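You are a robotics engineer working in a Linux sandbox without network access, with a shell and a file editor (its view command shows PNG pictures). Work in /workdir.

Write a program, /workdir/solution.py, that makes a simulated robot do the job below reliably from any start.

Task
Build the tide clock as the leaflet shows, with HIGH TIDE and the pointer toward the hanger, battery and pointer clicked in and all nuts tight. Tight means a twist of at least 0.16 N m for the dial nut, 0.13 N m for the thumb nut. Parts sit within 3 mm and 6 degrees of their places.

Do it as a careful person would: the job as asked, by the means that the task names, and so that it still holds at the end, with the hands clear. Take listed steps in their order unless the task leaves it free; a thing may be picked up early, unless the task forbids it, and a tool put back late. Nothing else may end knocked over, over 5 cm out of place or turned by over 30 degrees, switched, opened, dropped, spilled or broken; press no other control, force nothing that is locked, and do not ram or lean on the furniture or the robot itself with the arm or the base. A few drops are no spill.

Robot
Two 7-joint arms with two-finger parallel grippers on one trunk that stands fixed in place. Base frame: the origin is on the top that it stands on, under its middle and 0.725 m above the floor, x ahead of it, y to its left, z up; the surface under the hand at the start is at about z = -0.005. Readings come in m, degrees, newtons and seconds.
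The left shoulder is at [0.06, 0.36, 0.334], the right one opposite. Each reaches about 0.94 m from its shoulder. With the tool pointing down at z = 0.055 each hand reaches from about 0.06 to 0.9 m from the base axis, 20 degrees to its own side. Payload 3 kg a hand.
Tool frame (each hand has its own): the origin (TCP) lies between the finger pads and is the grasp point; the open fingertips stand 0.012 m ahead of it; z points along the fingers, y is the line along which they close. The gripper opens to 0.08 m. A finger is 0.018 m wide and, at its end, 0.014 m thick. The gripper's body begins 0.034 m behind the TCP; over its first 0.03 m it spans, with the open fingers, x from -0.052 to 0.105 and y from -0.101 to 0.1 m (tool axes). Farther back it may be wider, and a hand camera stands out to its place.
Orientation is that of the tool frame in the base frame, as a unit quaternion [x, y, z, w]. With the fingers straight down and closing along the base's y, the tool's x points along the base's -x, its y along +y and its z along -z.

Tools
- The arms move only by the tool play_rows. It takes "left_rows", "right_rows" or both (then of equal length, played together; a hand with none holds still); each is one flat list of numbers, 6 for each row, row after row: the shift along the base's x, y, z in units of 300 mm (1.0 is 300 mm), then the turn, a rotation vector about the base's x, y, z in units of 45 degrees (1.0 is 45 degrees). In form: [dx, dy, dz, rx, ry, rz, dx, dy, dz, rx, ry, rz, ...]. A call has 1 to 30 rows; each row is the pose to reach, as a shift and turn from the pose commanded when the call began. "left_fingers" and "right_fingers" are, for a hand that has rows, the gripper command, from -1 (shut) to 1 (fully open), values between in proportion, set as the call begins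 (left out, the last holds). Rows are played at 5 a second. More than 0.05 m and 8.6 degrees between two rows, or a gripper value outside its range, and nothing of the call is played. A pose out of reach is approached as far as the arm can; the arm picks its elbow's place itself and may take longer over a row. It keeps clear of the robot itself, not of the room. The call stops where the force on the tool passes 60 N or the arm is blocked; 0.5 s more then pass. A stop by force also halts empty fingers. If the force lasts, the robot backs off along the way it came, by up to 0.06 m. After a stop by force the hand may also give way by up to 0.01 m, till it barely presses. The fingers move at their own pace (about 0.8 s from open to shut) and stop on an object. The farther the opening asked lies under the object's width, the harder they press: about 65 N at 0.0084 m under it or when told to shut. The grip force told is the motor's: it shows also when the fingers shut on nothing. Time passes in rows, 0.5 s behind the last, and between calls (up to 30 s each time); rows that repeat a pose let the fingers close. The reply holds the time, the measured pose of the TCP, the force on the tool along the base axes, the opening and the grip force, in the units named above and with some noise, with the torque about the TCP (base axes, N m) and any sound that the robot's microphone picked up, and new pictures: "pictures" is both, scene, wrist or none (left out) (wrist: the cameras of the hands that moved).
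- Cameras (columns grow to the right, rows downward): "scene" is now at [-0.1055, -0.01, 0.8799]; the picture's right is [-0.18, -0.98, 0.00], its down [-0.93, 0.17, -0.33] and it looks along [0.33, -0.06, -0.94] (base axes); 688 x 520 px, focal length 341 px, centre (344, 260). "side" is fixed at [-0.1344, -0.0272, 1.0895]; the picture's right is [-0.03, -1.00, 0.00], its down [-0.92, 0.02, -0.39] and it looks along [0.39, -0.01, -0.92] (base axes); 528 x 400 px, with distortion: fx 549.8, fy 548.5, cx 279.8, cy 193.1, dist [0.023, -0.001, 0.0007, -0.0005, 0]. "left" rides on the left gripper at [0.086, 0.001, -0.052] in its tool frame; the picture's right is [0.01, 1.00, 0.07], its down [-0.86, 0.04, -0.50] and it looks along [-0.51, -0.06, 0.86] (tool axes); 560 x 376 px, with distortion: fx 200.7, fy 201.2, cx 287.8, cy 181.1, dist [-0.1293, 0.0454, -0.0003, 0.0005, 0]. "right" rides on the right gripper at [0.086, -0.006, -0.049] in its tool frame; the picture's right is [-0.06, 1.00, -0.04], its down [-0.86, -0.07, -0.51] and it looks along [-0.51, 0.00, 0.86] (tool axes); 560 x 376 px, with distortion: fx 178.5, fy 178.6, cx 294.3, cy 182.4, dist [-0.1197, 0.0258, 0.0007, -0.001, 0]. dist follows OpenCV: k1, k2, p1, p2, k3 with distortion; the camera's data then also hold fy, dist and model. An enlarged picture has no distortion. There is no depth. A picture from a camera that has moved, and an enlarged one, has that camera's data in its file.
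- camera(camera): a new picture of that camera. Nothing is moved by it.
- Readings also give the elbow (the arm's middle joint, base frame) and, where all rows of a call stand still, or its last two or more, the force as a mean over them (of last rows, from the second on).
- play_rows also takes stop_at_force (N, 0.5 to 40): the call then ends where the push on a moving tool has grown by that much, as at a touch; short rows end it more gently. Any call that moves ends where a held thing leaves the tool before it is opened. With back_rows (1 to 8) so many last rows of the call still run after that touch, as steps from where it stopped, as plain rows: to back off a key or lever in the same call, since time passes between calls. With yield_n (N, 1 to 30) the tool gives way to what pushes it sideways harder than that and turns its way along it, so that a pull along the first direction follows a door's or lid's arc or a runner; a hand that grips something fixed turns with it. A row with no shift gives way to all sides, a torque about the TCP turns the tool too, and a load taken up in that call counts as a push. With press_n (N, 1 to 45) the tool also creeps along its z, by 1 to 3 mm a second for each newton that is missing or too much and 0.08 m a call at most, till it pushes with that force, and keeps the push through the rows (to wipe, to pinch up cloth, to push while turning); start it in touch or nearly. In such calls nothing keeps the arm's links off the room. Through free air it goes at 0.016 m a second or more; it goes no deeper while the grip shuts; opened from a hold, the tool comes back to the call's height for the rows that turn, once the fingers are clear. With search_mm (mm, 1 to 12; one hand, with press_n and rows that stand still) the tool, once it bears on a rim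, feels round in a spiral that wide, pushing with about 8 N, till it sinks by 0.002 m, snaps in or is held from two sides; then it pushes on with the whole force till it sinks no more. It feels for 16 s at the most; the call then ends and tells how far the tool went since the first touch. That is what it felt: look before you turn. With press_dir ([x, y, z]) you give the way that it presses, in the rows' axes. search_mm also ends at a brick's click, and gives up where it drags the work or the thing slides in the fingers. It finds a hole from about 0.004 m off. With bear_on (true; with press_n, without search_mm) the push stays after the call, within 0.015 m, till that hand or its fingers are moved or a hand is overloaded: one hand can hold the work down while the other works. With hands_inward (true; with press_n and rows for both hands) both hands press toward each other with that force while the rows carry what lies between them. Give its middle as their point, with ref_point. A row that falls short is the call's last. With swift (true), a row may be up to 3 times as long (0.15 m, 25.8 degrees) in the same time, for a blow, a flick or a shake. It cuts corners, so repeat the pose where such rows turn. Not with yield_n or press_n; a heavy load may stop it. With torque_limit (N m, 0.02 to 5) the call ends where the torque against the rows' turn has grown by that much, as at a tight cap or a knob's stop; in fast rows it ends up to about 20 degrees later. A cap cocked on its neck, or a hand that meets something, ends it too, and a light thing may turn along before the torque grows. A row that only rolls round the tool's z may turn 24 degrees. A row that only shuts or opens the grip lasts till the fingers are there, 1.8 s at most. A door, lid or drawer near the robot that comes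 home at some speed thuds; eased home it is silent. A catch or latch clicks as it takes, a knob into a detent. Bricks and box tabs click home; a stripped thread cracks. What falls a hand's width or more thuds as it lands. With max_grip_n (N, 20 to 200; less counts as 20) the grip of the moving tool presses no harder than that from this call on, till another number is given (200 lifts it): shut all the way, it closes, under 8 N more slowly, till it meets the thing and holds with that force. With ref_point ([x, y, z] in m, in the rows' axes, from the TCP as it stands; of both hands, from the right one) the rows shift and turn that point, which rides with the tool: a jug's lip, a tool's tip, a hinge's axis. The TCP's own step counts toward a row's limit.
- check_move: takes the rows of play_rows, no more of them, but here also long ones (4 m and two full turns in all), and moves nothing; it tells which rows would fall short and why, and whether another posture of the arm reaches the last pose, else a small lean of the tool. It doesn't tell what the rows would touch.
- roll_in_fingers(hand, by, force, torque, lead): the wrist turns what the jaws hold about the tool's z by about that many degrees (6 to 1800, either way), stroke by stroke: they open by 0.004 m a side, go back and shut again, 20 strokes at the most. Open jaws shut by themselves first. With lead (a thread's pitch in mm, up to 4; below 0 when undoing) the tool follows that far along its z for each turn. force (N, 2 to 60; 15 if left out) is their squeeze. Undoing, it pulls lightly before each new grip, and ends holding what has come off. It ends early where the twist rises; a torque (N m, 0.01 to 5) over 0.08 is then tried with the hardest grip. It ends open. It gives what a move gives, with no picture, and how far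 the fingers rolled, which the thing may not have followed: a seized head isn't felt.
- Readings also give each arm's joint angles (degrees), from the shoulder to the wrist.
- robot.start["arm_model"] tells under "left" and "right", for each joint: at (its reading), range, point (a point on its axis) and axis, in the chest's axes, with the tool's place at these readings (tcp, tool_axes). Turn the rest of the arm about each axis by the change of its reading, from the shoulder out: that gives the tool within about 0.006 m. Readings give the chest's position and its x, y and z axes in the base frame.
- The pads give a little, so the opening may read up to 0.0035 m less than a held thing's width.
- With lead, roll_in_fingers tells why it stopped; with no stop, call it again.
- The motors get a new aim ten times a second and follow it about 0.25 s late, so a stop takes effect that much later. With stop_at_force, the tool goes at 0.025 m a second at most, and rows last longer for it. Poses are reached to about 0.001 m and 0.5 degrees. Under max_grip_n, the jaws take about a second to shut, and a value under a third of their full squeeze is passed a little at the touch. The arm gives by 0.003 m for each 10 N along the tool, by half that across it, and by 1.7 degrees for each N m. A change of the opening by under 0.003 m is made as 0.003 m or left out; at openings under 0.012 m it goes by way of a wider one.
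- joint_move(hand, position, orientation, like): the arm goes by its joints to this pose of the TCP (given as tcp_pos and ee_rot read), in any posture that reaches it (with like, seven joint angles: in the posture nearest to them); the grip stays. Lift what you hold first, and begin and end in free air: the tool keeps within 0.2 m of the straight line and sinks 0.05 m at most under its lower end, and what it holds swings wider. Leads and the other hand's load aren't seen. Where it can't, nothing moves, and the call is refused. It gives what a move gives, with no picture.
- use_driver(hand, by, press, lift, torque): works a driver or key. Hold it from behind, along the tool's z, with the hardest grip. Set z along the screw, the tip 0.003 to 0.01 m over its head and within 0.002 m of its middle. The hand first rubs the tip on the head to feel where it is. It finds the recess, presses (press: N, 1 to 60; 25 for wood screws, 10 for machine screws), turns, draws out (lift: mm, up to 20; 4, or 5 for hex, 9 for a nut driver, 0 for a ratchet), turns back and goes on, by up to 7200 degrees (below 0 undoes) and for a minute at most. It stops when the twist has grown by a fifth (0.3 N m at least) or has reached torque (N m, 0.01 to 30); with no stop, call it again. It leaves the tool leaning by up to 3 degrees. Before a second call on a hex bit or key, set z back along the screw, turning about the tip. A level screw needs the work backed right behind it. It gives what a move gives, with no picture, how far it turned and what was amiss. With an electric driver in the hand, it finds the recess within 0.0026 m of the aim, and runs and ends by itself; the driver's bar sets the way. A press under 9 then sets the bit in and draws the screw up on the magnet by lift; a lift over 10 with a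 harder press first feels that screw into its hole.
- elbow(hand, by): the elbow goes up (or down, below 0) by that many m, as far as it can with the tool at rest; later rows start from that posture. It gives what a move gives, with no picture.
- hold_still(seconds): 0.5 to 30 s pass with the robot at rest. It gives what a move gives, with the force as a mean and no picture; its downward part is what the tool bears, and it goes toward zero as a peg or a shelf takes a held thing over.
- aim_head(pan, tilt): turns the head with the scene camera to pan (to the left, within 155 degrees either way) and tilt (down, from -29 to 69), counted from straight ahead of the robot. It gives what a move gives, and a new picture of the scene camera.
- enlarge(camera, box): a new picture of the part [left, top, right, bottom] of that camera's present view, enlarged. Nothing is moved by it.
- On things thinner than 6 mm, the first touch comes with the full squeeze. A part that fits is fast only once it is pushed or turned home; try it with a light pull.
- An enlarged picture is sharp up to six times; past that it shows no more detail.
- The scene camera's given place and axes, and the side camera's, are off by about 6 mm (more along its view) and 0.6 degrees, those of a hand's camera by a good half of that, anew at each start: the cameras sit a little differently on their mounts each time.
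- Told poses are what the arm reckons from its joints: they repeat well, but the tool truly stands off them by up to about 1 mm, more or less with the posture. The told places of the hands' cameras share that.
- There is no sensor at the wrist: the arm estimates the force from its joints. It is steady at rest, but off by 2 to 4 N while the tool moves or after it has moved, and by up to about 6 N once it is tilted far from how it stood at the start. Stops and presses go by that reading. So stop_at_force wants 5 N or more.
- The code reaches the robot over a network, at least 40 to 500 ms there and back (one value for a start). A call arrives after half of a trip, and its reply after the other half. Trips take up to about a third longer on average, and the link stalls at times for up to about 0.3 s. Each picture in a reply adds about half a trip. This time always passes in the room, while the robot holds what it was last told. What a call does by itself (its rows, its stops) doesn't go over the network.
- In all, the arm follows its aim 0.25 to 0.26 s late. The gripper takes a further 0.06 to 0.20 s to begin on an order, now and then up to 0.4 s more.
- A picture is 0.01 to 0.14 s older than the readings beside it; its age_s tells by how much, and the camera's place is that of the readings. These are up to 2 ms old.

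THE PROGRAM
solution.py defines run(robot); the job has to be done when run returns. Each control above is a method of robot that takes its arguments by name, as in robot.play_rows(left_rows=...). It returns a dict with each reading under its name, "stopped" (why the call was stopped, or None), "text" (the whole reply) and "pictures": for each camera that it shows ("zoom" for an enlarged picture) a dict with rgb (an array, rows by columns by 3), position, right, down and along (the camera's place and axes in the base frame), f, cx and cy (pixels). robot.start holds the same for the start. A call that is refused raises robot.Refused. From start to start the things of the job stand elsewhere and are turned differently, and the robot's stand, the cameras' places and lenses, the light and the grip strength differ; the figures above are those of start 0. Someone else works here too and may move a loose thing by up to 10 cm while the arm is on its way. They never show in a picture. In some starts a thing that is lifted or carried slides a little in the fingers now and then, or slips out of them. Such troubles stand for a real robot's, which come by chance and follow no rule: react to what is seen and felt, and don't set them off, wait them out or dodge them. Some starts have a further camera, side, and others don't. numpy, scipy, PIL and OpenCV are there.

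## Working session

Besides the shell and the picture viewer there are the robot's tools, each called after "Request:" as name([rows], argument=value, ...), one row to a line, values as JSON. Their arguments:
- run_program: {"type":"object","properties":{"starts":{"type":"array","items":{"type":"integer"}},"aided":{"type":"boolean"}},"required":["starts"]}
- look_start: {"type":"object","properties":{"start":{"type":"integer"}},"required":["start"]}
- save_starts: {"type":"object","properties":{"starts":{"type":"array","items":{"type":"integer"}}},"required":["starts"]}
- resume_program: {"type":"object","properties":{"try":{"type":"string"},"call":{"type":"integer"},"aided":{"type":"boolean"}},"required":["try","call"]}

Start 0 reads:
clock: 0.0
left_tcp_pos: [0.5552, -0.0679, 0.2971]
left_ee_rot: [0.0, 1.0, 0.001, 0.0]
left_ft_force: [0.0, 0.0, 0.0]
left_ft_torque: [0.0, 0.0, 0.0]
left_grip_width: 0.0799
left_grasp_force: 0.1
left_joint angles: [38.0, 20.1, 3.2, 96.5, -1.3, 63.5, 41.6]
left_elbow: [0.2039, 0.242, 0.602]
right_tcp_pos: [0.4236, -0.539, 0.3324]
right_ee_rot: [0.001, 1.0, 0.0, 0.001]
right_ft_force: [0.0, 0.0, 0.0]
right_ft_torque: [0.0, 0.0, 0.0]
right_grip_width: 0.0799
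right_grasp_force: 0.0
right_joint angles: [-25.7, -24.9, -0.4, 144.2, -0.2, 60.6, -25.9]
right_elbow: [0.0069, -0.335, 0.6552]
chest position: [-0.0001, -0.0, 0.3338]
chest axes: [[1.0, -0.0001, 0.0], [0.0001, 1.0, 0.0], [0.0, 0.0, 1.0]]
head pan, tilt: [-10.4, 70.6]
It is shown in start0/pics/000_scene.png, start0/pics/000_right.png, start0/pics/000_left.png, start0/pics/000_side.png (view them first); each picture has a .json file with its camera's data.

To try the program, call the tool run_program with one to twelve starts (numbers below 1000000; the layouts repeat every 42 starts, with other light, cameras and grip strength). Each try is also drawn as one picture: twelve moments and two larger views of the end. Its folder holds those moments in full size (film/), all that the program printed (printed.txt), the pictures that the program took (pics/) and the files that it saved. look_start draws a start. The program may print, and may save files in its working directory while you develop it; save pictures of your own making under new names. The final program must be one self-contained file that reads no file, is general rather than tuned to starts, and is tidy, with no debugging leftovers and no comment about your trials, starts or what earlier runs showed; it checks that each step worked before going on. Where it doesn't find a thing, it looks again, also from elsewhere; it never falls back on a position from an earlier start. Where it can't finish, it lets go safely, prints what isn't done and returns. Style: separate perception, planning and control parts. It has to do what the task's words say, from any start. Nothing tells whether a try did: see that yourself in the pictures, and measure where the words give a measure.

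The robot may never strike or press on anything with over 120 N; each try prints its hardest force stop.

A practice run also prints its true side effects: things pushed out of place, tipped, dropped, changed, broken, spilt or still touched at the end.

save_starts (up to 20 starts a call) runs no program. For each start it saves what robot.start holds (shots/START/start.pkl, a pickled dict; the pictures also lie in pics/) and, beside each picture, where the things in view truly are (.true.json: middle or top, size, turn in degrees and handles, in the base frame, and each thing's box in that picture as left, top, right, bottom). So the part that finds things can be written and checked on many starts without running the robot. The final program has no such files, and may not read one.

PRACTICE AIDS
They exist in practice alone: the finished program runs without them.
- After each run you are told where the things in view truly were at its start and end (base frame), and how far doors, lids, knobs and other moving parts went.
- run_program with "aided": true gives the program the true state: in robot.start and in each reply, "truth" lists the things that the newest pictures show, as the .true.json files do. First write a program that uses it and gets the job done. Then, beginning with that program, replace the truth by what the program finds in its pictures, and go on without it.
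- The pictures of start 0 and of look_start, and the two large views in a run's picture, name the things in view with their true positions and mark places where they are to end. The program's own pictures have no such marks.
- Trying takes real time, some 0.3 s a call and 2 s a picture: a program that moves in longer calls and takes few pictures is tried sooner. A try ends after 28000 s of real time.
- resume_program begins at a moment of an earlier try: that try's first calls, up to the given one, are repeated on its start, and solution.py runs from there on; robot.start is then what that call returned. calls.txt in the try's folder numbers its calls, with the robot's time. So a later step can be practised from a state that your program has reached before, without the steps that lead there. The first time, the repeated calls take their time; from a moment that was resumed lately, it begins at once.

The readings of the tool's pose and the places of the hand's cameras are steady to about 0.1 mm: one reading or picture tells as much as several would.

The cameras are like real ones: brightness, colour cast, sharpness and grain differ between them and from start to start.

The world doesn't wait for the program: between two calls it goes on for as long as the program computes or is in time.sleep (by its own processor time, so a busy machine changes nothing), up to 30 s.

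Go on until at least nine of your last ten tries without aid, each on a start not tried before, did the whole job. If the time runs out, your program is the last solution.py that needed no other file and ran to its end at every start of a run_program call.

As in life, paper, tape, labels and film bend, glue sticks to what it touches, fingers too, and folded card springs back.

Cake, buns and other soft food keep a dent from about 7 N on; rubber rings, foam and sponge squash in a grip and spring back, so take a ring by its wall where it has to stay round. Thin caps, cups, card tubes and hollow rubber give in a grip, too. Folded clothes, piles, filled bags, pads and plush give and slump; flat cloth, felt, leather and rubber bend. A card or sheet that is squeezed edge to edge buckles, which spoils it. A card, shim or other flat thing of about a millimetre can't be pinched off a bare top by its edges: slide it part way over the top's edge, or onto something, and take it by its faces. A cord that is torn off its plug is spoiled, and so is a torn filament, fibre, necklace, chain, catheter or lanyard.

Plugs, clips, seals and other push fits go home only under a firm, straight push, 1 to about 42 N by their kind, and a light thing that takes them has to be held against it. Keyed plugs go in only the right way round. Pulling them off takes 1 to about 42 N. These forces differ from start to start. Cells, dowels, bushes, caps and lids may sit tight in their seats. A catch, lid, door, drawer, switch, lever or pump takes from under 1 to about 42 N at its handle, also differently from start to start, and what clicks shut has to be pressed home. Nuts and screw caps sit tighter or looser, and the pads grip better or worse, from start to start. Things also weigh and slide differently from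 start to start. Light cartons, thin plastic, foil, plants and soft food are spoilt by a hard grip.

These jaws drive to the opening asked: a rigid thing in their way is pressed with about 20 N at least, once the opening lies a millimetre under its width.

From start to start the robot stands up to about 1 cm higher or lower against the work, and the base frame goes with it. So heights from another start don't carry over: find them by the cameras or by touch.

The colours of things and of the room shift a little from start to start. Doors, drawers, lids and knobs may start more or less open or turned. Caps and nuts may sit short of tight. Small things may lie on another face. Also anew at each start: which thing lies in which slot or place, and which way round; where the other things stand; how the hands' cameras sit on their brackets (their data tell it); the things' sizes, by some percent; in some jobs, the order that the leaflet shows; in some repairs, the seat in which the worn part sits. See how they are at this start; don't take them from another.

```bash
cd /workdir; ls -laR . | head -50; cat start0/pics/*.json | head -100; nproc; free -g
```

```text
.:
total 16
drwxr-xr-x  4 agent agent 4096 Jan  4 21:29 .
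drwxr-xr-x 22 root  root  4096 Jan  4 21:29 ..
drwxr-xr-x  2 agent agent 4096 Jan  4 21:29 pics
drwxr-xr-x  3 agent agent 4096 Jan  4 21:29 start0

./pics:
total 8
drwxr-xr-x 2 agent agent 4096 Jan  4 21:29 .
drwxr-xr-x 4 agent agent 4096 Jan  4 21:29 ..

./start0:
total 12
drwxr-xr-x 3 agent agent 4096 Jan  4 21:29 .
drwxr-xr-x 4 agent agent 4096 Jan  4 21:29 ..
drwxr-xr-x 2 agent agent 4096 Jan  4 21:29 pics

./start0/pics:
total 1380
drwxr-xr-x 2 agent agent   4096 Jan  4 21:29 .
drwxr-xr-x 3 agent agent   4096 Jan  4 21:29 ..
-rw-r--r-- 1 agent agent    279 Jan  1  1970 000_left.json
-rw-r--r-- 1 agent agent 249368 Jan  1  1970 000_left.png
-rw-r--r-- 1 agent agent    277 Jan  1  1970 000_right.json
-rw-r--r-- 1 agent agent 281694 Jan  1  1970 000_right.png
-rw-r--r-- 1 agent agent    197 Jan  1  1970 000_scene.json
-rw-r--r-- 1 agent agent 526877 Jan  1  1970 000_scene.png
-rw-r--r-- 1 agent agent    277 Jan  1  1970 000_side.json
-rw-r--r-- 1 agent agent 326599 Jan  1  1970 000_side.png
{"position": [0.4686, -0.0671, 0.3492], "right": [-0.0068, 0.9975, -0.0704], "down": [0.8628, 0.0414, 0.5037], "along": [0.5054, -0.0573, -0.861], "f": 200.7, "cx": 287.8, "cy": 181.1, "fy": 201.2, "dist": [-0.1293, 0.0454, -0.0003, 0.0005, 0], "model": "radial", "age_s": 0.041}{"position": [0.3381, -0.5442, 0.3807], "right": [0.0572, 0.9977, 0.0384], "down": [0.8558, -0.0687, 0.5128], "along": [0.5142, 0.0036, -0.8576], "f": 178.5, "cx": 294.3, "cy": 182.4, "fy": 178.6, "dist": [-0.1197, 0.0258, 0.0007, -0.001, 0], "model": "radial", "age_s": 0.025}{"position": [-0.1055, -0.01, 0.8799], "right": [-0.181, -0.9835, 0.0], "down": [-0.9277, 0.1707, -0.332], "along": [0.3265, -0.0601, -0.9433], "f": 341.3, "cx": 344.0, "cy": 260.0, "age_s": 0.025}{"position": [-0.1344, -0.0272, 1.0895],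 "right": [-0.027, -0.9996, 0.0], "down": [-0.9216, 0.0249, -0.3875], "along": [0.3873, -0.0105, -0.9219], "f": 549.8, "cx": 279.8, "cy": 193.1, "fy": 548.5, "dist": [0.023, -0.001, 0.0007, -0.0005, 0], "model": "radial", "age_s": 0.045}2
               total        used        free      shared  buff/cache   available
Mem:               3           0           3           0           0           3
Swap:              0           0           0
```

View /workdir/start0/pics/000_scene.png

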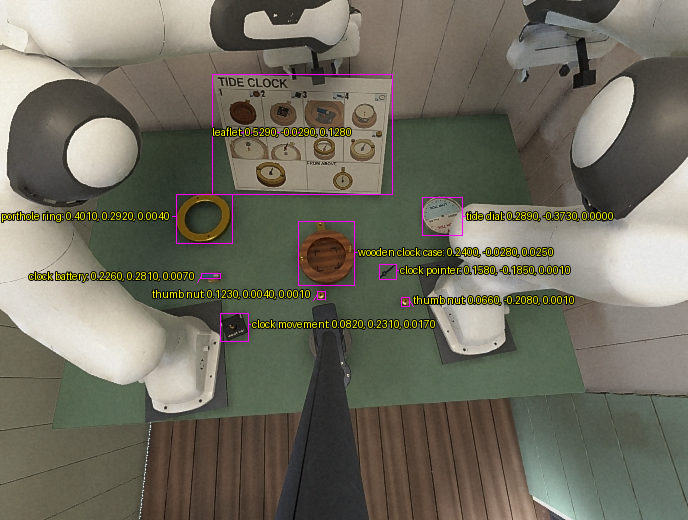

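View /workdir/start0/pics/000_right.png

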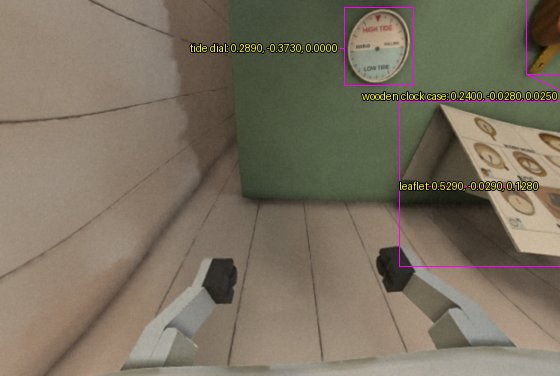

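View /workdir/start0/pics/000_left.png

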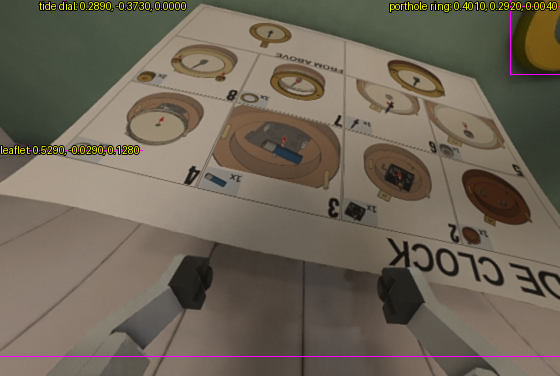

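View /workdir/start0/pics/000_side.png

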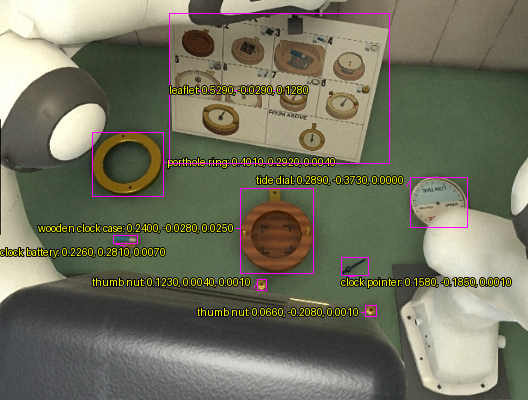

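Request:
save_starts(starts=[0,1,2,3,4,5,6,7,8,9,10,11,12,13,14,15,16,17,18,19])

```text
shots/0: start.pkl, pics/000_scene.true.json, pics/000_right.true.json, pics/000_left.true.json, pics/000_side.true.json
shots/1: start.pkl, pics/000_scene.true.json, pics/000_right.true.json, pics/000_left.true.json, pics/000_side.true.json
shots/2: start.pkl, pics/000_scene.true.json, pics/000_right.true.json, pics/000_left.true.json, pics/000_side.true.json
shots/3: start.pkl, pics/000_scene.true.json, pics/000_right.true.json, pics/000_left.true.json, pics/000_side.true.json
shots/4: start.pkl, pics/000_scene.true.json, pics/000_right.true.json, pics/000_left.true.json, pics/000_side.true.json
shots/5: start.pkl, pics/000_scene.true.json, pics/000_right.true.json, pics/000_left.true.json, pics/000_side.true.json
shots/6: start.pkl, pics/000_scene.true.json, pics/000_right.true.json, pics/000_left.true.json, pics/000_side.true.json
shots/7: start.pkl, pics/000_scene.true.json, pics/000_right.true.json, pics/000_left.true.json, pics/000_side.true.json
shots/8: start.pkl, pics/000_scene.true.json, pics/000_right.true.json, pics/000_left.true.json, pics/000_side.true.json
shots/9: start.pkl, pics/000_scene.true.json, pics/000_right.true.json, pics/000_left.true.json, pics/000_side.true.json
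shots/10: start.pkl, pics/000_scene.true.json, pics/000_right.true.json, pics/000_left.true.json, pics/000_side.true.json
shots/11: start.pkl, pics/000_scene.true.json, pics/000_right.true.json, pics/000_left.true.json, pics/000_side.true.json
shots/12: start.pkl, pics/000_scene.true.json, pics/000_right.true.json, pics/000_left.true.json, pics/000_side.true.json
shots/13: start.pkl, pics/000_scene.true.json, pics/000_right.true.json, pics/000_left.true.json, pics/000_side.true.json
shots/14: start.pkl, pics/000_scene.true.json, pics/000_right.true.json, pics/000_left.true.json, pics/000_side.true.json
shots/15: start.pkl, pics/000_scene.true.json, pics/000_right.true.json, pics/000_left.true.json, pics/000_side.true.json
shots/16: start.pkl, pics/000_scene.true.json, pics/000_right.true.json, pics/000_left.true.json, pics/000_side.true.json
shots/17: start.pkl, pics/000_scene.true.json, pics/000_right.true.json, pics/000_left.true.json, pics/000_side.true.json
shots/18: start.pkl, pics/000_scene.true.json, pics/000_right.true.json, pics/000_left.true.json, pics/000_side.true.json
shots/19: start.pkl, pics/000_scene.true.json, pics/000_right.true.json, pics/000_left.true.json, pics/000_side.true.json
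```

```bash
cd /workdir; cat shots/0/pics/000_scene.true.json; echo; python3 -c "
import pickle
s=pickle.load(open('shots/0/start.pkl','rb'))
for k,v in s.items():
    if k=='pictures':
        for c,p in v.items(): print(c,{a:(b if a!='rgb' else b.shape) for a,b in p.items()})
    else: print(k,v)
"; python3 -V; python3 -c "import cv2,scipy,numpy;print(cv2.__version__,scipy.__version__,numpy.__version__)"; pip list 2>/dev/null
```

```text
{"time_s": 0.0, "things": [{"name": "wooden clock case", "centre": [0.24, -0.028, 0.025], "size": [0.148, 0.187, 0.061], "yaw": -89.0, "tilt": 0, "foot_top_z": [-0.005, 0.056], "box": [298, 221, 354, 285]}, {"name": "clock movement", "centre": [0.082, 0.231, 0.017], "size": [0.054, 0.054, 0.044], "yaw": 103.0, "tilt": 0, "foot_top_z": [-0.005, 0.039], "box": [220, 313, 248, 341]}, {"name": "tide dial", "centre": [0.289, -0.373, 0.0], "size": [0.117, 0.117, 0.011], "yaw": 96.0, "tilt": 0, "foot_top_z": [-0.005, 0.006], "box": [422, 197, 462, 235]}, {"name": "porthole ring", "centre": [0.401, 0.292, 0.004], "size": [0.147, 0.147, 0.018], "yaw": -169.0, "tilt": 0, "foot_top_z": [-0.005, 0.012], "box": [176, 194, 232, 243]}, {"name": "clock battery", "centre": [0.226, 0.281, 0.007], "size": [0.047, 0.013, 0.013], "yaw": -98.0, "tilt": 10, "foot_top_z": [0.0, 0.015], "box": [201, 273, 220, 278]}, {"name": "clock pointer", "centre": [0.158, -0.185, 0.001], "size": [0.012, 0.065, 0.012], "yaw": -151.0, "tilt": 0, "foot_top_z": [-0.005, 0.007], "box": [379, 264, 396, 279]}, {"name": "thumb nut", "centre": [0.123, 0.004, 0.001], "size": [0.018, 0.018, 0.012], "yaw": 36.0, "tilt": 0, "foot_top_z": [-0.005, 0.007], "box": [317, 291, 325, 299]}, {"name": "thumb nut", "centre": [0.066, -0.208, 0.001], "size": [0.018, 0.018, 0.012], "yaw": 153.0,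 "tilt": 0, "foot_top_z": [-0.005, 0.007], "box": [401, 297, 409, 306]}, {"name": "leaflet", "centre": [0.529, -0.029, 0.128], "size": [0.423, 0.194, 0.267], "yaw": -103.0, "tilt": 0, "foot_top_z": [-0.005, 0.262], "box": [212, 74, 392, 194]}]}
stopped None
text clock: 0.0
left_tcp_pos: [0.5552, -0.0679, 0.2971]
left_ee_rot: [0.0, 1.0, 0.001, 0.0]
left_ft_force: [0.0, 0.0, 0.0]
left_ft_torque: [0.0, 0.0, 0.0]
left_grip_width: 0.0799
left_grasp_force: 0.1
left_joint angles: [38.0, 20.1, 3.2, 96.5, -1.3, 63.5, 41.6]
left_elbow: [0.2039, 0.242, 0.602]
right_tcp_pos: [0.4236, -0.539, 0.3324]
right_ee_rot: [0.001, 1.0, 0.0, 0.001]
right_ft_force: [0.0, 0.0, 0.0]
right_ft_torque: [0.0, 0.0, 0.0]
right_grip_width: 0.0799
right_grasp_force: 0.0
right_joint angles: [-25.7, -24.9, -0.4, 144.2, -0.2, 60.6, -25.9]
right_elbow: [0.0069, -0.335, 0.6552]
chest position: [-0.0001, -0.0, 0.3338]
chest axes: [[1.0, -0.0001, 0.0], [0.0001, 1.0, 0.0], [0.0, 0.0, 1.0]]
head pan, tilt: [-10.4, 70.6]
clock 0.0
left_tcp_pos [0.5552, -0.0679, 0.2971]
left_ee_rot [0.0, 1.0, 0.001, 0.0]
left_ft_force [0.0, 0.0, 0.0]
left_ft_torque [0.0, 0.0, 0.0]
left_grip_width 0.0799
left_grasp_force 0.1
left_joint angles [38.0, 20.1, 3.2, 96.5, -1.3, 63.5, 41.6]
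left_elbow [0.2039, 0.242, 0.602]
right_tcp_pos [0.4236, -0.539, 0.3324]
right_ee_rot [0.001, 1.0, 0.0, 0.001]
right_ft_force [0.0, 0.0, 0.0]
right_ft_torque [0.0, 0.0, 0.0]
right_grip_width 0.0799
right_grasp_force 0.0
right_joint angles [-25.7, -24.9, -0.4, 144.2, -0.2, 60.6, -25.9]
right_elbow [0.0069, -0.335, 0.6552]
chest position [-0.0001, -0.0, 0.3338]
chest axes [[1.0, -0.0001, 0.0], [0.0001, 1.0, 0.0], [0.0, 0.0, 1.0]]
head pan, tilt [-10.4, 70.6]
scene {'position': array([-0.1055, -0.01  ,  0.8799]), 'right': array([-0.181 , -0.9835,  0.    ]), 'down': array([-0.9277,  0.1707, -0.332 ]), 'along': array([ 0.3265, -0.0601, -0.9433]), 'f': 341.3, 'cx': 344.0, 'cy': 260.0, 'age_s': 0.025, 'rgb': (520, 688, 3)}
right {'position': array([ 0.3381, -0.5442,  0.3807]), 'right': array([0.0572, 0.9977, 0.0384]), 'down': array([ 0.8558, -0.0687,  0.5128]), 'along': array([ 0.5142,  0.0036, -0.8576]), 'f': 178.5, 'cx': 294.3, 'cy': 182.4, 'fy': 178.6, 'dist': array([-0.1197,  0.0258,  0.0007, -0.001 ,  0.    ]), 'model': 'radial', 'age_s': 0.025, 'rgb': (376, 560, 3)}
left {'position': array([ 0.4686, -0.0671,  0.3492]), 'right': array([-0.0068,  0.9975, -0.0704]), 'down': array([0.8628, 0.0414, 0.5037]), 'along': array([ 0.5054, -0.0573, -0.861 ]), 'f': 200.7, 'cx': 287.8, 'cy': 181.1, 'fy': 201.2, 'dist': array([-0.1293,  0.0454, -0.0003,  0.0005,  0.    ]), 'model': 'radial', 'age_s': 0.041, 'rgb': (376, 560, 3)}
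side {'position': array([-0.1344, -0.0272,  1.0895]), 'right': array([-0.027 , -0.9996,  0.    ]), 'down': array([-0.9216,  0.0249, -0.3875]), 'along': array([ 0.3873, -0.0105, -0.9219]), 'f': 549.8, 'cx': 279.8, 'cy': 193.1, 'fy': 548.5, 'dist': array([ 0.023 , -0.001 ,  0.0007, -0.0005,  0.    ]), 'model': 'radial', 'age_s': 0.045, 'rgb': (400, 528, 3)}
arm_model {'left': {'at': [38.01, 20.15, 3.24, 96.46, -1.29, 63.47, 41.59], 'range': [[-164.0, 164.0], [-99.0, 99.0], [-164.0, 164.0], [6.0, 174.0], [-164.0, 164.0], [-33.0, 179.0], [-209.0, 119.0]], 'point': [[0.06, 0.36, 0.0], [0.06, 0.36, 0.0], [0.1458, 0.293, 0.2967], [0.2038, 0.2417, 0.2683], [0.4894, -0.0095, 0.1703], [0.4894, -0.0095, 0.1703], [0.5552, -0.0679, 0.0633]], 'axis': [[0.0, 0.0, -1.0], [0.6158, 0.7879, 0.0], [-0.2714, 0.2121, -0.9388], [0.6566, 0.754, -0.0194], [-0.6687, 0.5939, 0.4473], [0.6643, 0.7475, 0.0007], [0.0, -0.001, 1.0]], 'slides': [False, False, False, False, False, False, False], 'tcp': [0.5552, -0.0678, -0.0367], 'tool_axes': [[-1.0, 0.0007, 0.0], [0.0007, 1.0, 0.001], [0.0, 0.001, -1.0]]}, 'right': {'at': [-25.71, -24.9, -0.43, 144.21, -0.22, 60.61, -25.91], 'range': [[-164.0, 164.0], [-99.0, 99.0], [-164.0, 164.0], [6.0, 174.0], [-164.0, 164.0], [-33.0, 179.0], [-209.0, 119.0]], 'point': [[0.06, -0.36, 0.0], [0.06, -0.36, 0.0], [-0.0599, -0.3023, 0.2867], [0.0073, -0.3353, 0.3214], [0.3444, -0.5, 0.2054], [0.3444, -0.5, 0.2054], [0.4236, -0.5387, 0.0985]], 'axis': [[0.0, 0.0, 1.0], [0.4338, 0.901, 0.0], [-0.3794, 0.1827, 0.907], [0.4399, 0.898, 0.0032], [0.7838, -0.3822, -0.4895], [0.4383, 0.8988, -0.0001], [0.0012, -0.0007, -1.0]], 'slides': [False, False, False, False, False, False, False], 'tcp': [0.4237, -0.5388, -0.0015], 'tool_axes': [[-1.0, 0.0016, -0.0012], [0.0016, 1.0, -0.0007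], [0.0012, -0.0007, -1.0]]}}
Python 3.13.15
4.12.0 1.16.1 2.3.5
```

Request:
save_starts(starts=[20,21,22,23,24,25,26,27,28,29,30,31,32,33,34,35,36,37,38,39])

```text
shots/20: start.pkl, pics/000_scene.true.json, pics/000_right.true.json, pics/000_left.true.json, pics/000_side.true.json
shots/21: start.pkl, pics/000_scene.true.json, pics/000_right.true.json, pics/000_left.true.json, pics/000_side.true.json
shots/22: start.pkl, pics/000_scene.true.json, pics/000_right.true.json, pics/000_left.true.json, pics/000_side.true.json
shots/23: start.pkl, pics/000_scene.true.json, pics/000_right.true.json, pics/000_left.true.json, pics/000_side.true.json
shots/24: start.pkl, pics/000_scene.true.json, pics/000_right.true.json, pics/000_left.true.json, pics/000_side.true.json
shots/25: start.pkl, pics/000_scene.true.json, pics/000_right.true.json, pics/000_left.true.json, pics/000_side.true.json
shots/26: start.pkl, pics/000_scene.true.json, pics/000_right.true.json, pics/000_left.true.json, pics/000_side.true.json
shots/27: start.pkl, pics/000_scene.true.json, pics/000_right.true.json, pics/000_left.true.json, pics/000_side.true.json
shots/28: start.pkl, pics/000_scene.true.json, pics/000_right.true.json, pics/000_left.true.json, pics/000_side.true.json
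shots/29: start.pkl, pics/000_scene.true.json, pics/000_right.true.json, pics/000_left.true.json, pics/000_side.true.json
shots/30: start.pkl, pics/000_scene.true.json, pics/000_right.true.json, pics/000_left.true.json, pics/000_side.true.json
shots/31: start.pkl, pics/000_scene.true.json, pics/000_right.true.json, pics/000_left.true.json, pics/000_side.true.json
shots/32: start.pkl, pics/000_scene.true.json, pics/000_right.true.json, pics/000_left.true.json, pics/000_side.true.json
shots/33: start.pkl, pics/000_scene.true.json, pics/000_right.true.json, pics/000_left.true.json, pics/000_side.true.json
shots/34: start.pkl, pics/000_scene.true.json, pics/000_right.true.json, pics/000_left.true.json, pics/000_side.true.json
shots/35: start.pkl, pics/000_scene.true.json, pics/000_right.true.json, pics/000_left.true.json, pics/000_side.true.json
shots/36: start.pkl, pics/000_scene.true.json, pics/000_right.true.json, pics/000_left.true.json, pics/000_side.true.json
shots/37: start.pkl, pics/000_scene.true.json, pics/000_right.true.json, pics/000_left.true.json, pics/000_side.true.json
shots/38: start.pkl, pics/000_scene.true.json, pics/000_right.true.json, pics/000_left.true.json, pics/000_side.true.json
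shots/39: start.pkl, pics/000_scene.true.json, pics/000_right.true.json, pics/000_left.true.json, pics/000_side.true.json
```

Request:
save_starts(starts=[40,41])

```text
shots/40: start.pkl, pics/000_scene.true.json, pics/000_right.true.json, pics/000_left.true.json, pics/000_side.true.json
shots/41: start.pkl, pics/000_scene.true.json, pics/000_right.true.json, pics/000_left.true.json, pics/000_side.true.json
```

```bash
cd /workdir; cat > tools_list.py <<'E'
import json,glob,pickle,sys
for s in range(40):
    th={}
    for f in sorted(glob.glob(f'shots/{s}/pics/*.true.json')):
        for t in json.load(open(f))['things']:
            th[(t['name'],tuple(t['centre']))]=t
    st=pickle.load(open(f'shots/{s}/start.pkl','rb'))
    print('---',s,list(st['pictures']),st['left_tcp_pos'],st['right_tcp_pos'],st['head pan, tilt'])
    for k,t in sorted(th.items()):
        print('  ',t['name'],t['centre'],t['size'],t['yaw'],t['tilt'],t['foot_top_z'],{a:b for a,b in t.items() if a not in('name','centre','size','yaw','tilt','foot_top_z','box')} or '')
E
python3 tools_list.py | head -130
```

```text
--- 0 ['scene', 'right', 'left', 'side'] [0.5552, -0.0679, 0.2971] [0.4236, -0.539, 0.3324] [-10.4, 70.6]
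   clock battery [0.226, 0.281, 0.007] [0.047, 0.013, 0.013] -98.0 10 [0.0, 0.015] 
   clock movement [0.082, 0.231, 0.017] [0.054, 0.054, 0.044] 103.0 0 [-0.005, 0.039] 
   clock pointer [0.158, -0.185, 0.001] [0.012, 0.065, 0.012] -151.0 0 [-0.005, 0.007] 
   leaflet [0.529, -0.029, 0.128] [0.423, 0.194, 0.267] -103.0 0 [-0.005, 0.262] 
   porthole ring [0.401, 0.292, 0.004] [0.147, 0.147, 0.018] -169.0 0 [-0.005, 0.012] 
   thumb nut [0.066, -0.208, 0.001] [0.018, 0.018, 0.012] 153.0 0 [-0.005, 0.007] 
   thumb nut [0.123, 0.004, 0.001] [0.018, 0.018, 0.012] 36.0 0 [-0.005, 0.007] 
   tide dial [0.289, -0.373, 0.0] [0.117, 0.117, 0.011] 96.0 0 [-0.005, 0.006] 
   wooden clock case [0.24, -0.028, 0.025] [0.148, 0.187, 0.061] -89.0 0 [-0.005, 0.056] 
--- 1 ['scene', 'right', 'left', 'side'] [0.5623, -0.0286, 0.3126] [0.4189, -0.4807, 0.347] [-21.8, 67.6]
   clock battery [0.256, -0.462, -0.003] [0.053, 0.015, 0.015] 102.0 11 [-0.011, 0.006] 
   clock movement [0.11, -0.049, 0.016] [0.061, 0.061, 0.051] -39.0 0 [-0.01, 0.041] 
   clock pointer [0.09, 0.152, -0.003] [0.014, 0.074, 0.014] 39.0 0 [-0.01, 0.004] 
   dial nut [0.163, -0.25, -0.005] [0.018, 0.018, 0.009] 60.0 0 [-0.01, 0.0] 
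   leaflet [0.539, 0.052, 0.131] [0.445, 0.204, 0.281] -56.0 0 [-0.01, 0.271] 
   porthole ring [0.262, 0.061, 0.0] [0.168, 0.168, 0.02] 138.0 0 [-0.01, 0.01] 
   thumb nut [0.139, -0.126, -0.003] [0.02, 0.02, 0.014] 118.0 0 [-0.01, 0.004] 
   thumb nut [0.191, -0.192, -0.003] [0.02, 0.02, 0.014] -118.0 0 [-0.01, 0.004] 
   tide dial [0.473, -0.287, -0.003] [0.133, 0.133, 0.013] 37.0 0 [-0.01, 0.003] 
   wooden clock case [0.336, -0.109, 0.025] [0.169, 0.213, 0.07] -65.0 0 [-0.01, 0.06] 
--- 2 ['scene', 'right', 'left', 'side'] [0.5161, 0.2157, 0.2526] [0.5776, -0.2035, 0.2724] [-3.3, 63.8]
   clock battery [0.165, 0.15, -0.001] [0.049, 0.014, 0.014] -54.0 11 [-0.009, 0.007] 
   clock movement [0.309, 0.097, 0.016] [0.057, 0.057, 0.047] -59.0 0 [-0.008, 0.039] 
   clock pointer [0.255, -0.187, -0.002] [0.013, 0.068, 0.013] -139.0 0 [-0.008, 0.005] 
   dial nut [0.309, -0.362, -0.004] [0.016, 0.016, 0.009] -18.0 0 [-0.008, 0.001] 
   leaflet [0.643, 0.037, 0.13] [0.437, 0.2, 0.276] -82.0 0 [-0.008, 0.268] 
   porthole ring [0.431, -0.289, 0.001] [0.155, 0.155, 0.019] 33.0 0 [-0.008, 0.011] 
   thumb nut [0.208, -0.102, -0.002] [0.019, 0.019, 0.013] -155.0 0 [-0.008, 0.005] 
   thumb nut [0.249, 0.019, -0.002] [0.019, 0.019, 0.013] -95.0 0 [-0.008, 0.005] 
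   tide dial [0.352, 0.239, -0.002] [0.123, 0.123, 0.012] -94.0 0 [-0.008, 0.004] 
   wooden clock case [0.404, -0.071, 0.024] [0.156, 0.197, 0.064] -134.0 0 [-0.008, 0.057] 
--- 3 ['scene', 'right', 'left', 'side'] [0.6041, 0.3241, 0.3414] [0.5888, -0.1492, 0.3201] [-2.5, 67.1]
   clock battery [0.268, 0.244, 0.0] [0.053, 0.015, 0.015] -90.0 105 [-0.009, 0.009] 
   clock movement [0.1, 0.186, 0.018] [0.061, 0.061, 0.05] -112.0 0 [-0.007, 0.043] 
   clock pointer [0.325, -0.375, 0.0] [0.014, 0.073, 0.014] -162.0 0 [-0.007, 0.007] 
   dial nut [0.163, -0.256, -0.002] [0.017, 0.017, 0.009] 17.0 0 [-0.007, 0.002] 
   leaflet [0.638, 0.003, 0.12] [0.404, 0.185, 0.255] -91.0 0 [-0.007, 0.248] 
   porthole ring [0.39, -0.204, 0.003] [0.166, 0.166, 0.02] 170.0 0 [-0.007, 0.013] 
   thumb nut [0.218, -0.032, 0.0] [0.02, 0.02, 0.014] 66.0 0 [-0.007, 0.007] 
   thumb nut [0.235, 0.119, 0.0] [0.02, 0.02, 0.014] -59.0 0 [-0.007, 0.007] 
   tide dial [0.387, 0.295, -0.001] [0.132, 0.132, 0.013] -178.0 0 [-0.007, 0.005] 
   wooden clock case [0.39, 0.033, 0.027] [0.167, 0.211, 0.069] -7.0 0 [-0.007, 0.062] 
--- 4 ['scene', 'right', 'left', 'side'] [0.4153, 0.4699, 0.3526] [0.4854, -0.0031, 0.3124] [-5.1, 66.1]
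   clock battery [0.236, -0.028, 0.002] [0.054, 0.015, 0.015] -4.0 11 [-0.007, 0.011] 
   clock movement [0.041, 0.113, 0.02] [0.063, 0.063, 0.052] 16.0 0 [-0.006, 0.046] 
   clock pointer [0.206, 0.261, 0.001] [0.014, 0.076, 0.014] -176.0 0 [-0.006, 0.008] 
   dial nut [0.254, -0.295, -0.001] [0.018, 0.018, 0.01] -10.0 0 [-0.006, 0.004] 
   leaflet [0.608, 0.207, 0.135] [0.444, 0.204, 0.281] -81.0 0 [-0.006, 0.275] 
   porthole ring [0.532, -0.287, 0.005] [0.172, 0.172, 0.021] 163.0 0 [-0.006, 0.015] 
   thumb nut [0.164, 0.038, 0.001] [0.021, 0.021, 0.014] 78.0 0 [-0.006, 0.008] 
   thumb nut [0.338, -0.051, 0.001] [0.021, 0.021, 0.014] -142.0 0 [-0.006, 0.008] 
   tide dial [0.366, 0.313, 0.001] [0.136, 0.136, 0.013] -157.0 0 [-0.006, 0.007] 
   wooden clock case [0.398, 0.078, 0.03] [0.173, 0.218, 0.071] 89.0 0 [-0.006, 0.066] 
--- 5 ['scene', 'right', 'left', 'side'] [0.5328, 0.3978, 0.3171] [0.6727, -0.046, 0.3356] [6.7, 65.8]
   clock battery [0.462, -0.081, 0.0] [0.048, 0.013, 0.013] 141.0 11 [-0.008, 0.007] 
   clock movement [0.164, 0.17, 0.016] [0.056, 0.056, 0.046] 72.0 0 [-0.007, 0.039] 
   clock pointer [0.273, 0.315, 0.005] [0.012, 0.067, 0.012] 2.0 0 [-0.001, 0.011] 
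   dial nut [0.21, -0.278, -0.003] [0.016, 0.016, 0.008] 88.0 0 [-0.007, 0.001] 
   leaflet [0.642, -0.022, 0.119] [0.398, 0.182, 0.251] -91.0 0 [-0.007, 0.244] 
   porthole ring [0.405, -0.212, 0.002] [0.152, 0.152, 0.018] 27.0 0 [-0.007, 0.011] 
   thumb nut [0.348, 0.014, -0.001] [0.019, 0.019, 0.012] -13.0 0 [-0.007, 0.005] 
   thumb nut [0.401, 0.091, -0.001] [0.019, 0.019, 0.012] -126.0 0 [-0.007, 0.005] 
   tide dial [0.422, 0.26, -0.001] [0.121, 0.121, 0.011] 159.0 0 [-0.007, 0.004] 
   wooden clock case [0.21, 0.044, 0.025] [0.153, 0.193, 0.063] 71.0 0 [-0.007, 0.056] 
--- 6 ['scene', 'right', 'left', 'side'] [0.4821, 0.5052, 0.3488] [0.6117, -0.045, 0.3017] [16.9, 64.0]
   clock battery [0.352, 0.301, -0.001] [0.05, 0.014, 0.014] -74.0 155 [-0.01, 0.008] 
   clock movement [0.217, 0.443, 0.016] [0.058, 0.058, 0.048] -120.0 0 [-0.008, 0.04] 
   clock pointer [0.221, -0.002, -0.001] [0.013, 0.07, 0.013] 1.0 0 [-0.008, 0.005] 
   dial nut [0.181, -0.193, -0.004] [0.017, 0.017, 0.009] -162.0 0 [-0.008, 0.001] 
   leaflet [0.667, 0.083, 0.128] [0.432, 0.198, 0.273] -100.0 0 [-0.008, 0.265] 
   porthole ring [0.365, -0.148, 0.002] [0.159, 0.159, 0.019] -168.0 0 [-0.008, 0.011] 
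   thumb nut [0.48, 0.031, -0.001] [0.019, 0.019, 0.013] 86.0 0 [-0.008, 0.005] 
   thumb nut [0.503, -0.013, -0.001] [0.019, 0.019, 0.013] -8.0 0 [-0.008, 0.005] 
   tide dial [0.462, 0.293, -0.002] [0.126, 0.126, 0.012] 159.0 0 [-0.008, 0.004] 
   wooden clock case [0.363, 0.109, 0.025] [0.16, 0.202, 0.066] -89.0 0 [-0.008, 0.058] 
--- 7 ['scene', 'right', 'left', 'side'] [0.5581, 0.4121, 0.2429] [0.6117, -0.1036, 0.2741] [1.1, 64.9]
   clock battery [0.354, 0.283, 0.0] [0.054, 0.015, 0.015] -94.0 159 [-0.01, 0.009] 
   clock movement [0.382, 0.119, 0.018] [0.062, 0.062, 0.052] -26.0 0 [-0.008, 0.044] 
   clock pointer [0.186, -0.186, -0.001] [0.014, 0.075, 0.014] -29.0 0 [-0.008, 0.006] 
   dial nut [0.424, 0.023, -0.003] [0.018, 0.018, 0.009] 74.0 0 [-0.008, 0.002] 
   leaflet [0.676, -0.004, 0.123] [0.415, 0.19, 0.262] -100.0 0 [-0.008, 0.255] 
   porthole ring [0.413, -0.146, 0.002] [0.171, 0.171, 0.02] -169.0 0 [-0.008, 0.013] 
   thumb nut [0.379, -0.26, -0.001] [0.021, 0.021, 0.014] -92.0 0 [-0.008, 0.006] 
   thumb nut [0.495, -0.002, -0.001] [0.021, 0.021, 0.014] 161.0 0 [-0.008, 0.006] 
   tide dial [0.516, 0.277, -0.001] [0.136, 0.136, 0.013] 101.0 0 [-0.008, 0.005] 
   wooden clock case [0.227, 0.098, 0.028] [0.172, 0.217, 0.071] -17.0 0 [-0.008, 0.063] 
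--- 8 ['scene', 'right', 'left', 'side'] [0.5593, 0.3723, 0.2592] [0.5441, -0.0624, 0.2876] [8.0, 64.5]
   clock battery [0.432, -0.288, 0.004] [0.048, 0.013, 0.013] 118.0 11 [-0.004, 0.012] 
   clock movement [0.169, 0.088, 0.02] [0.055, 0.055, 0.045] -173.0 0 [-0.002, 0.043] 
   clock pointer [0.228, 0.309, 0.01] [0.012, 0.066, 0.012] 5.0 0 [0.004, 0.016] 
   dial nut [0.245, -0.028, 0.002] [0.016, 0.016, 0.008] 85.0 0 [-0.002, 0.006] 
   leaflet [0.643, 0.127, 0.129] [0.417, 0.191, 0.264] -80.0 0 [-0.002, 0.261] 
   porthole ring [0.436, -0.09, 0.007] [0.15, 0.15, 0.018] -66.0 0 [-0.002, 0.016] 
   thumb nut [0.159, -0.007, 0.004] [0.018, 0.018, 0.012] 30.0 0 [-0.002, 0.01] 
   thumb nut [0.294, -0.152, 0.004] [0.018, 0.018, 0.012] 140.0 0 [-0.002, 0.01] 
   tide dial [0.435, 0.384, 0.003] [0.12, 0.12, 0.011] 108.0 0 [-0.002, 0.009] 
   wooden clock case [0.369, 0.14, 0.029] [0.151, 0.191, 0.062] -71.0 0 [-0.002, 0.06] 
--- 9 ['scene', 'right', 'left', 'side'] [0.6248, 0.261, 0.327] [0.6042, -0.2251, 0.3049] [10.6, 64.2]
   clock battery [0.138, 0.209, 0.005] [0.051, 0.014, 0.014] -114.0 152 [-0.004, 0.015] 
   clock movement [0.205, -0.112, 0.022] [0.058, 0.058, 0.048] 21.0 0 [-0.002, 0.046] 
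   clock pointer [0.155, 0.012, 0.005] [0.013, 0.07, 0.013] -74.0 0 [-0.002, 0.011] 
   dial nut [0.168, 0.2, 0.003] [0.017, 0.017, 0.009] -16.0 0 [-0.002, 0.007] 
   leaflet [0.618, 0.136, 0.133] [0.426, 0.196, 0.269] -82.0 0 [-0.002, 0.268] 
   porthole ring [0.309, 0.371, 0.008] [0.159, 0.159, 0.019] 70.0 0 [-0.002, 0.017] 
   thumb nut [0.197, -0.216, 0.005] [0.019, 0.019, 0.013] 60.0 0 [-0.002, 0.011] 
   thumb nut [0.217, 0.08, 0.005] [0.019, 0.019, 0.013] 49.0 0 [-0.002, 0.011] 
   tide dial [0.437, -0.127, 0.004] [0.127, 0.127, 0.012] 106.0 0 [-0.002, 0.01] 
   wooden clock case [0.38, 0.096, 0.031] [0.16, 0.202, 0.066] -82.0 0 [-0.002, 0.064] 
--- 10 ['scene', 'right', 'left', 'side'] [0.5265, -0.0074, 0.2835] [0.4643, -0.4936, 0.3538] [-9.6, 66.5]
   clock battery [0.251, 0.07, 0.004] [0.053, 0.015, 0.015] -69.0 151 [-0.006, 0.014] 
   clock movement [0.135, 0.171, 0.021] [0.06, 0.06, 0.05] -165.0 0 [-0.004, 0.046] 
   clock pointer [0.47, -0.177, 0.003] [0.014, 0.073, 0.014] 143.0 0 [-0.004, 0.01] 
   dial nut [0.488, -0.117, 0.001] [0.017, 0.017, 0.009] 19.0 0 [-0.004, 0.006] 
   leaflet [0.637, -0.071, 0.139] [0.453, 0.208, 0.286] -88.0 0 [-0.004, 0.282] 
   porthole ring [0.402, 0.057, 0.006] [0.166, 0.166, 0.02] 148.0 0 [-0.004, 0.016] 
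   thumb nut [0.173, -0.359, 0.003] [0.02, 0.02, 0.014] 89.0 0 [-0.004, 0.01] 
   thumb nut [0.32, -0.316, 0.003] [0.02, 0.02, 0.014] -171.0 0 [-0.004, 0.01] 
   tide dial [0.407, -0.434, 0.003] [0.132, 0.132, 0.013] 0.0 0 [-0.004, 0.009] 
   wooden clock case [0.298, -0.148, 0.031] [0.167, 0.21, 0.069] 148.0 0 [-0.004, 0.065] 
--- 11 ['scene', 'right', 'left', 'side'] [0.5313, 0.0609, 0.3347] [0.4709, -0.393, 0.2893] [-3.5, 64.0]
   clock battery [0.256, -0.221, -0.002] [0.054, 0.015, 0.015] -36.0 11 [-0.011, 0.007] 
   clock movement [0.181, 0.13, 0.016] [0.062, 0.062, 0.052] 58.0 0 [-0.01, 0.042] 
   clock pointer [0.347, 0.177, -0.003] [0.014, 0.075, 0.014] -174.0 0 [-0.01, 0.004] 
   dial nut [0.36, -0.505, -0.005] [0.018, 0.018, 0.009] 30.0 0 [-0.01, 0.0] 
   leaflet [0.65, -0.086, 0.128] [0.436, 0.2, 0.275] -91.0 0 [-0.01, 0.266] 
   porthole ring [0.492, 0.249, 0.001] [0.17, 0.17, 0.02] 8.0 0 [-0.01, 0.011] 
   thumb nut [0.265, -0.391, -0.003] [0.021, 0.021, 0.014] 23.0 0 [-0.01, 0.004] 
   thumb nut [0.531, -0.356, -0.003] [0.021, 0.021, 0.014] -68.0 0 [-0.01, 0.004] 
   tide dial [0.391, -0.227, -0.003] [0.136, 0.136, 0.013] 88.0 0 [-0.01, 0.003] Traceback (most recent call last):
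  File "/workdir/tools_list.py", line 10, in <module>
    print('  ',t['name'],t['centre'],t['size'],t['yaw'],t['tilt'],t['foot_top_z'],{a:b for a,b in t.items() if a not in('name','centre','size','yaw','tilt','foot_top_z','box')} or '')
    ~~~~~^^^^^^^^^^^^^^^^^^^^^^^^^^^^^^^^^^^^^^^^^^^^^^^^^^^^^^^^^^^^^^^^^^^^^^^^^^^^^^^^^^^^^^^^^^^^^^^^^^^^^^^^^^^^^^^^^^^^^^^^^^^^^^^^^^^^^^^^^^^^^^^^^^^^^^^^^^^^^^^^^^^^^^^^^^^^^^
BrokenPipeError: [Errno 32] Broken pipe
```

```bash
cd /workdir; cat > solution.py <<'E'
import numpy as np
from PIL import Image
def proj(p,pic):
    d=np.array(p)-pic['position']
    return pic['cx']+pic['f']*d@pic['right']/(d@pic['along']), pic['cy']+pic['f']*d@pic['down']/(d@pic['along'])
def run(robot):
    s=robot.start
    print(s['truth'])
    # move hands up and away
    l=np.array(s['left_tcp_pos']); r=np.array(s['right_tcp_pos'])
    dl=np.array([0.45,0.5,0.4])-l; dr=np.array([0.45,-0.55,0.4])-r
    n=16
    L=[];R=[]
    for i in range(1,n+1):
        L+=list(dl*i/n/0.3)+[0,0,0]; R+=list(dr*i/n/0.3)+[0,0,0]
    o=robot.play_rows(left_rows=L,right_rows=R,pictures='scene')
    print(o['text'])
    print(o['truth'])
    tr=o['truth']
    things=tr['things'] if isinstance(tr,dict) else tr
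    for t in things:
        b=t['box']
        if isinstance(b,dict): b=b['scene']
        if t['name']=='leaflet':
            w=(b[2]-b[0]);h=b[3]-b[1]
            z=robot.enlarge(camera='scene',box=b); print(z['text'], z['pictures']['zoom']['rgb'].shape)
            for i in range(2):
                for j in range(2):
                    z=robot.enlarge(camera='scene',box=[b[0]+i*w//2,b[1]+j*h//2,b[0]+(i+1)*w//2,b[1]+(j+1)*h//2])
        else:
            cx,cy=(b[0]+b[2])//2,(b[1]+b[3])//2
            z=robot.enlarge(camera='scene',box=[cx-45,cy-40,cx+45,cy+40])
            p=z['pictures']['zoom']
            print(t['name'],{a:(b if a!='rgb' else b.shape) for a,b in p.items()})
E
```

```text
(no output)
```

Request:
run_program(starts=[2], aided=true)

```text
start 2: the program crashed; ended at 4 s after 1 calls; force stops 0; side effects: none; picture: runs/004_start2/film.png
truly, at the start (base frame, m): wooden clock case middle [0.404, -0.071, 0.024], turned -134.0 degrees; clock movement middle [0.309, 0.097, 0.016], turned -59.0 degrees; tide dial middle [0.352, 0.239, -0.002], turned -94.0 degrees; porthole ring middle [0.431, -0.289, 0.001], turned 33.0 degrees; clock battery middle [0.165, 0.15, -0.001], turned -54.0 degrees; dial nut middle [0.309, -0.362, -0.004], turned -18.0 degrees; clock pointer middle [0.255, -0.187, -0.002], turned -139.0 degrees; thumb nut middle [0.249, 0.019, -0.002], turned -95.0 degrees; thumb nut middle [0.208, -0.102, -0.002], turned -155.0 degrees; leaflet middle [0.643, 0.037, 0.13], turned -82.0 degrees
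truly, at the end (base frame, m): wooden clock case middle [0.404, -0.071, 0.024], turned -134.0 degrees; clock movement middle [0.309, 0.097, 0.016], turned -59.0 degrees; tide dial middle [0.352, 0.239, -0.002], turned -94.0 degrees; porthole ring middle [0.431, -0.289, 0.001], turned 33.0 degrees; clock battery middle [0.165, 0.15, -0.001], turned -54.0 degrees; dial nut middle [0.309, -0.362, -0.004], turned -18.0 degrees; clock pointer middle [0.255, -0.187, -0.002], turned -139.0 degrees; thumb nut middle [0.249, 0.019, -0.002], turned -95.0 degrees; thumb nut middle [0.208, -0.102, -0.002], turned -155.0 degrees
pos: [0.4495, 0.5006, 0.4003]
left_ee_rot: [0.001, 1.0, -0.002, -0.001]
left_ft_force: [0.4, -0.6, 0.0]
left_ft_torque: [0.31, 0.17, 0.15]
left_grip_width: 0.08
left_grasp_force: 0.1
left_joint angles: [-16.8, -25.9, -2.7, 134.8, -1.1, 71.1, -19.0]
left_elbow: [-0.002, 0.345, 0.6541]
right_tcp_pos: [0.45, -0.5506, 0.4005]
right_ee_rot: [0.0, 1.0, 0.001, 0.0]
right_ft_force: [0.9, -1.5, 0.2]
right_ft_torque: [0.27, -0.01, -0.05]
right_grip_width: 0.08
right_grasp_force: 0.1
right_joint angles: [-5.5, -23.5, -18.0, 131.7, -7.4, 71.0, -19.7]
right_elbow: [0.004, -0.38, 0.6551]
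left joints allow a turn about the tool's z of: [250.0, -190.0]
right joints allow a turn about the tool's z of: [150.0, -240.0]
chest position: [0.0, -0.0, 0.3341]
chest axes: [[1.0, 0.0, 0.0], [0.0, 1.0, 0.0], [0.0, 0.0, 1.0]]
head pan, tilt: [-3.3, 63.8]
[{'name': 'wooden clock case', 'centre': [0.404, -0.071, 0.024], 'size': [0.156, 0.197, 0.064], 'yaw': -134.0, 'tilt': 0, 'foot_top_z': [-0.008, 0.057]}, {'name': 'clock movement', 'centre': [0.309, 0.097, 0.016], 'size': [0.057, 0.057, 0.047], 'yaw': -59.0, 'tilt': 0, 'foot_top_z': [-0.008, 0.039]}, {'name': 'tide dial', 'centre': [0.352, 0.239, -0.002], 'size': [0.123, 0.123, 0.012], 'yaw': -94.0, 'tilt': 0, 'foot_top_z': [-0.008, 0.004]}, {'name': 'porthole ring', 'centre': [0.431, -0.289, 0.001], 'size': [0.155, 0.155, 0.019], 'yaw': 33.0, 'tilt': 0, 'foot_top_z': [-0.008, 0.011]}, {'name': 'clock battery', 'centre': [0.165, 0.15, -0.001], 'size': [0.049, 0.014, 0.014], 'yaw': -54.0, 'tilt': 11, 'foot_top_z': [-0.009, 0.007]}, {'name': 'dial nut', 'centre': [0.309, -0.362, -0.004], 'size': [0.016, 0.016, 0.009], 'yaw': -18.0, 'tilt': 0, 'foot_top_z': [-0.008, 0.001]}, {'name': 'clock pointer', 'centre': [0.255, -0.187, -0.002], 'size': [0.013, 0.068, 0.013], 'yaw': -139.0, 'tilt': 0, 'foot_top_z': [-0.008, 0.005]}, {'name': 'thumb nut', 'centre': [0.249, 0.019, -0.002], 'size': [0.019, 0.019, 0.013], 'yaw': -95.0, 'tilt': 0, 'foot_top_z': [-0.008, 0.005]}, {'name': 'thumb nut', 'centre': [0.208, -0.102, -0.002], 'size': [0.019, 0.019, 0.013], 'yaw': -155.0, 'tilt': 0, 'foot_top_z': [-0.008, 0.005]}]
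Traceback (most recent call last):
  File "solution.py", line 22, in run
    b=t['box']
      ~^^^^^^^
KeyError: 'box'
```

```bash
cd /workdir; python3 - <<'E'
s=open('solution.py').read()
s=s.replace("""        b=t['box']
        if isinstance(b,dict): b=b['scene']
""","""        u,v=proj(t['centre'],o['pictures']['scene']); u=int(u);v=int(v)
        b=[u-95,v-65,u+95,v+65]
""").replace("things=tr['things'] if isinstance(tr,dict) else tr","things=s['truth']")
open('solution.py','w').write(s)
E
```

```text
(no output)
```

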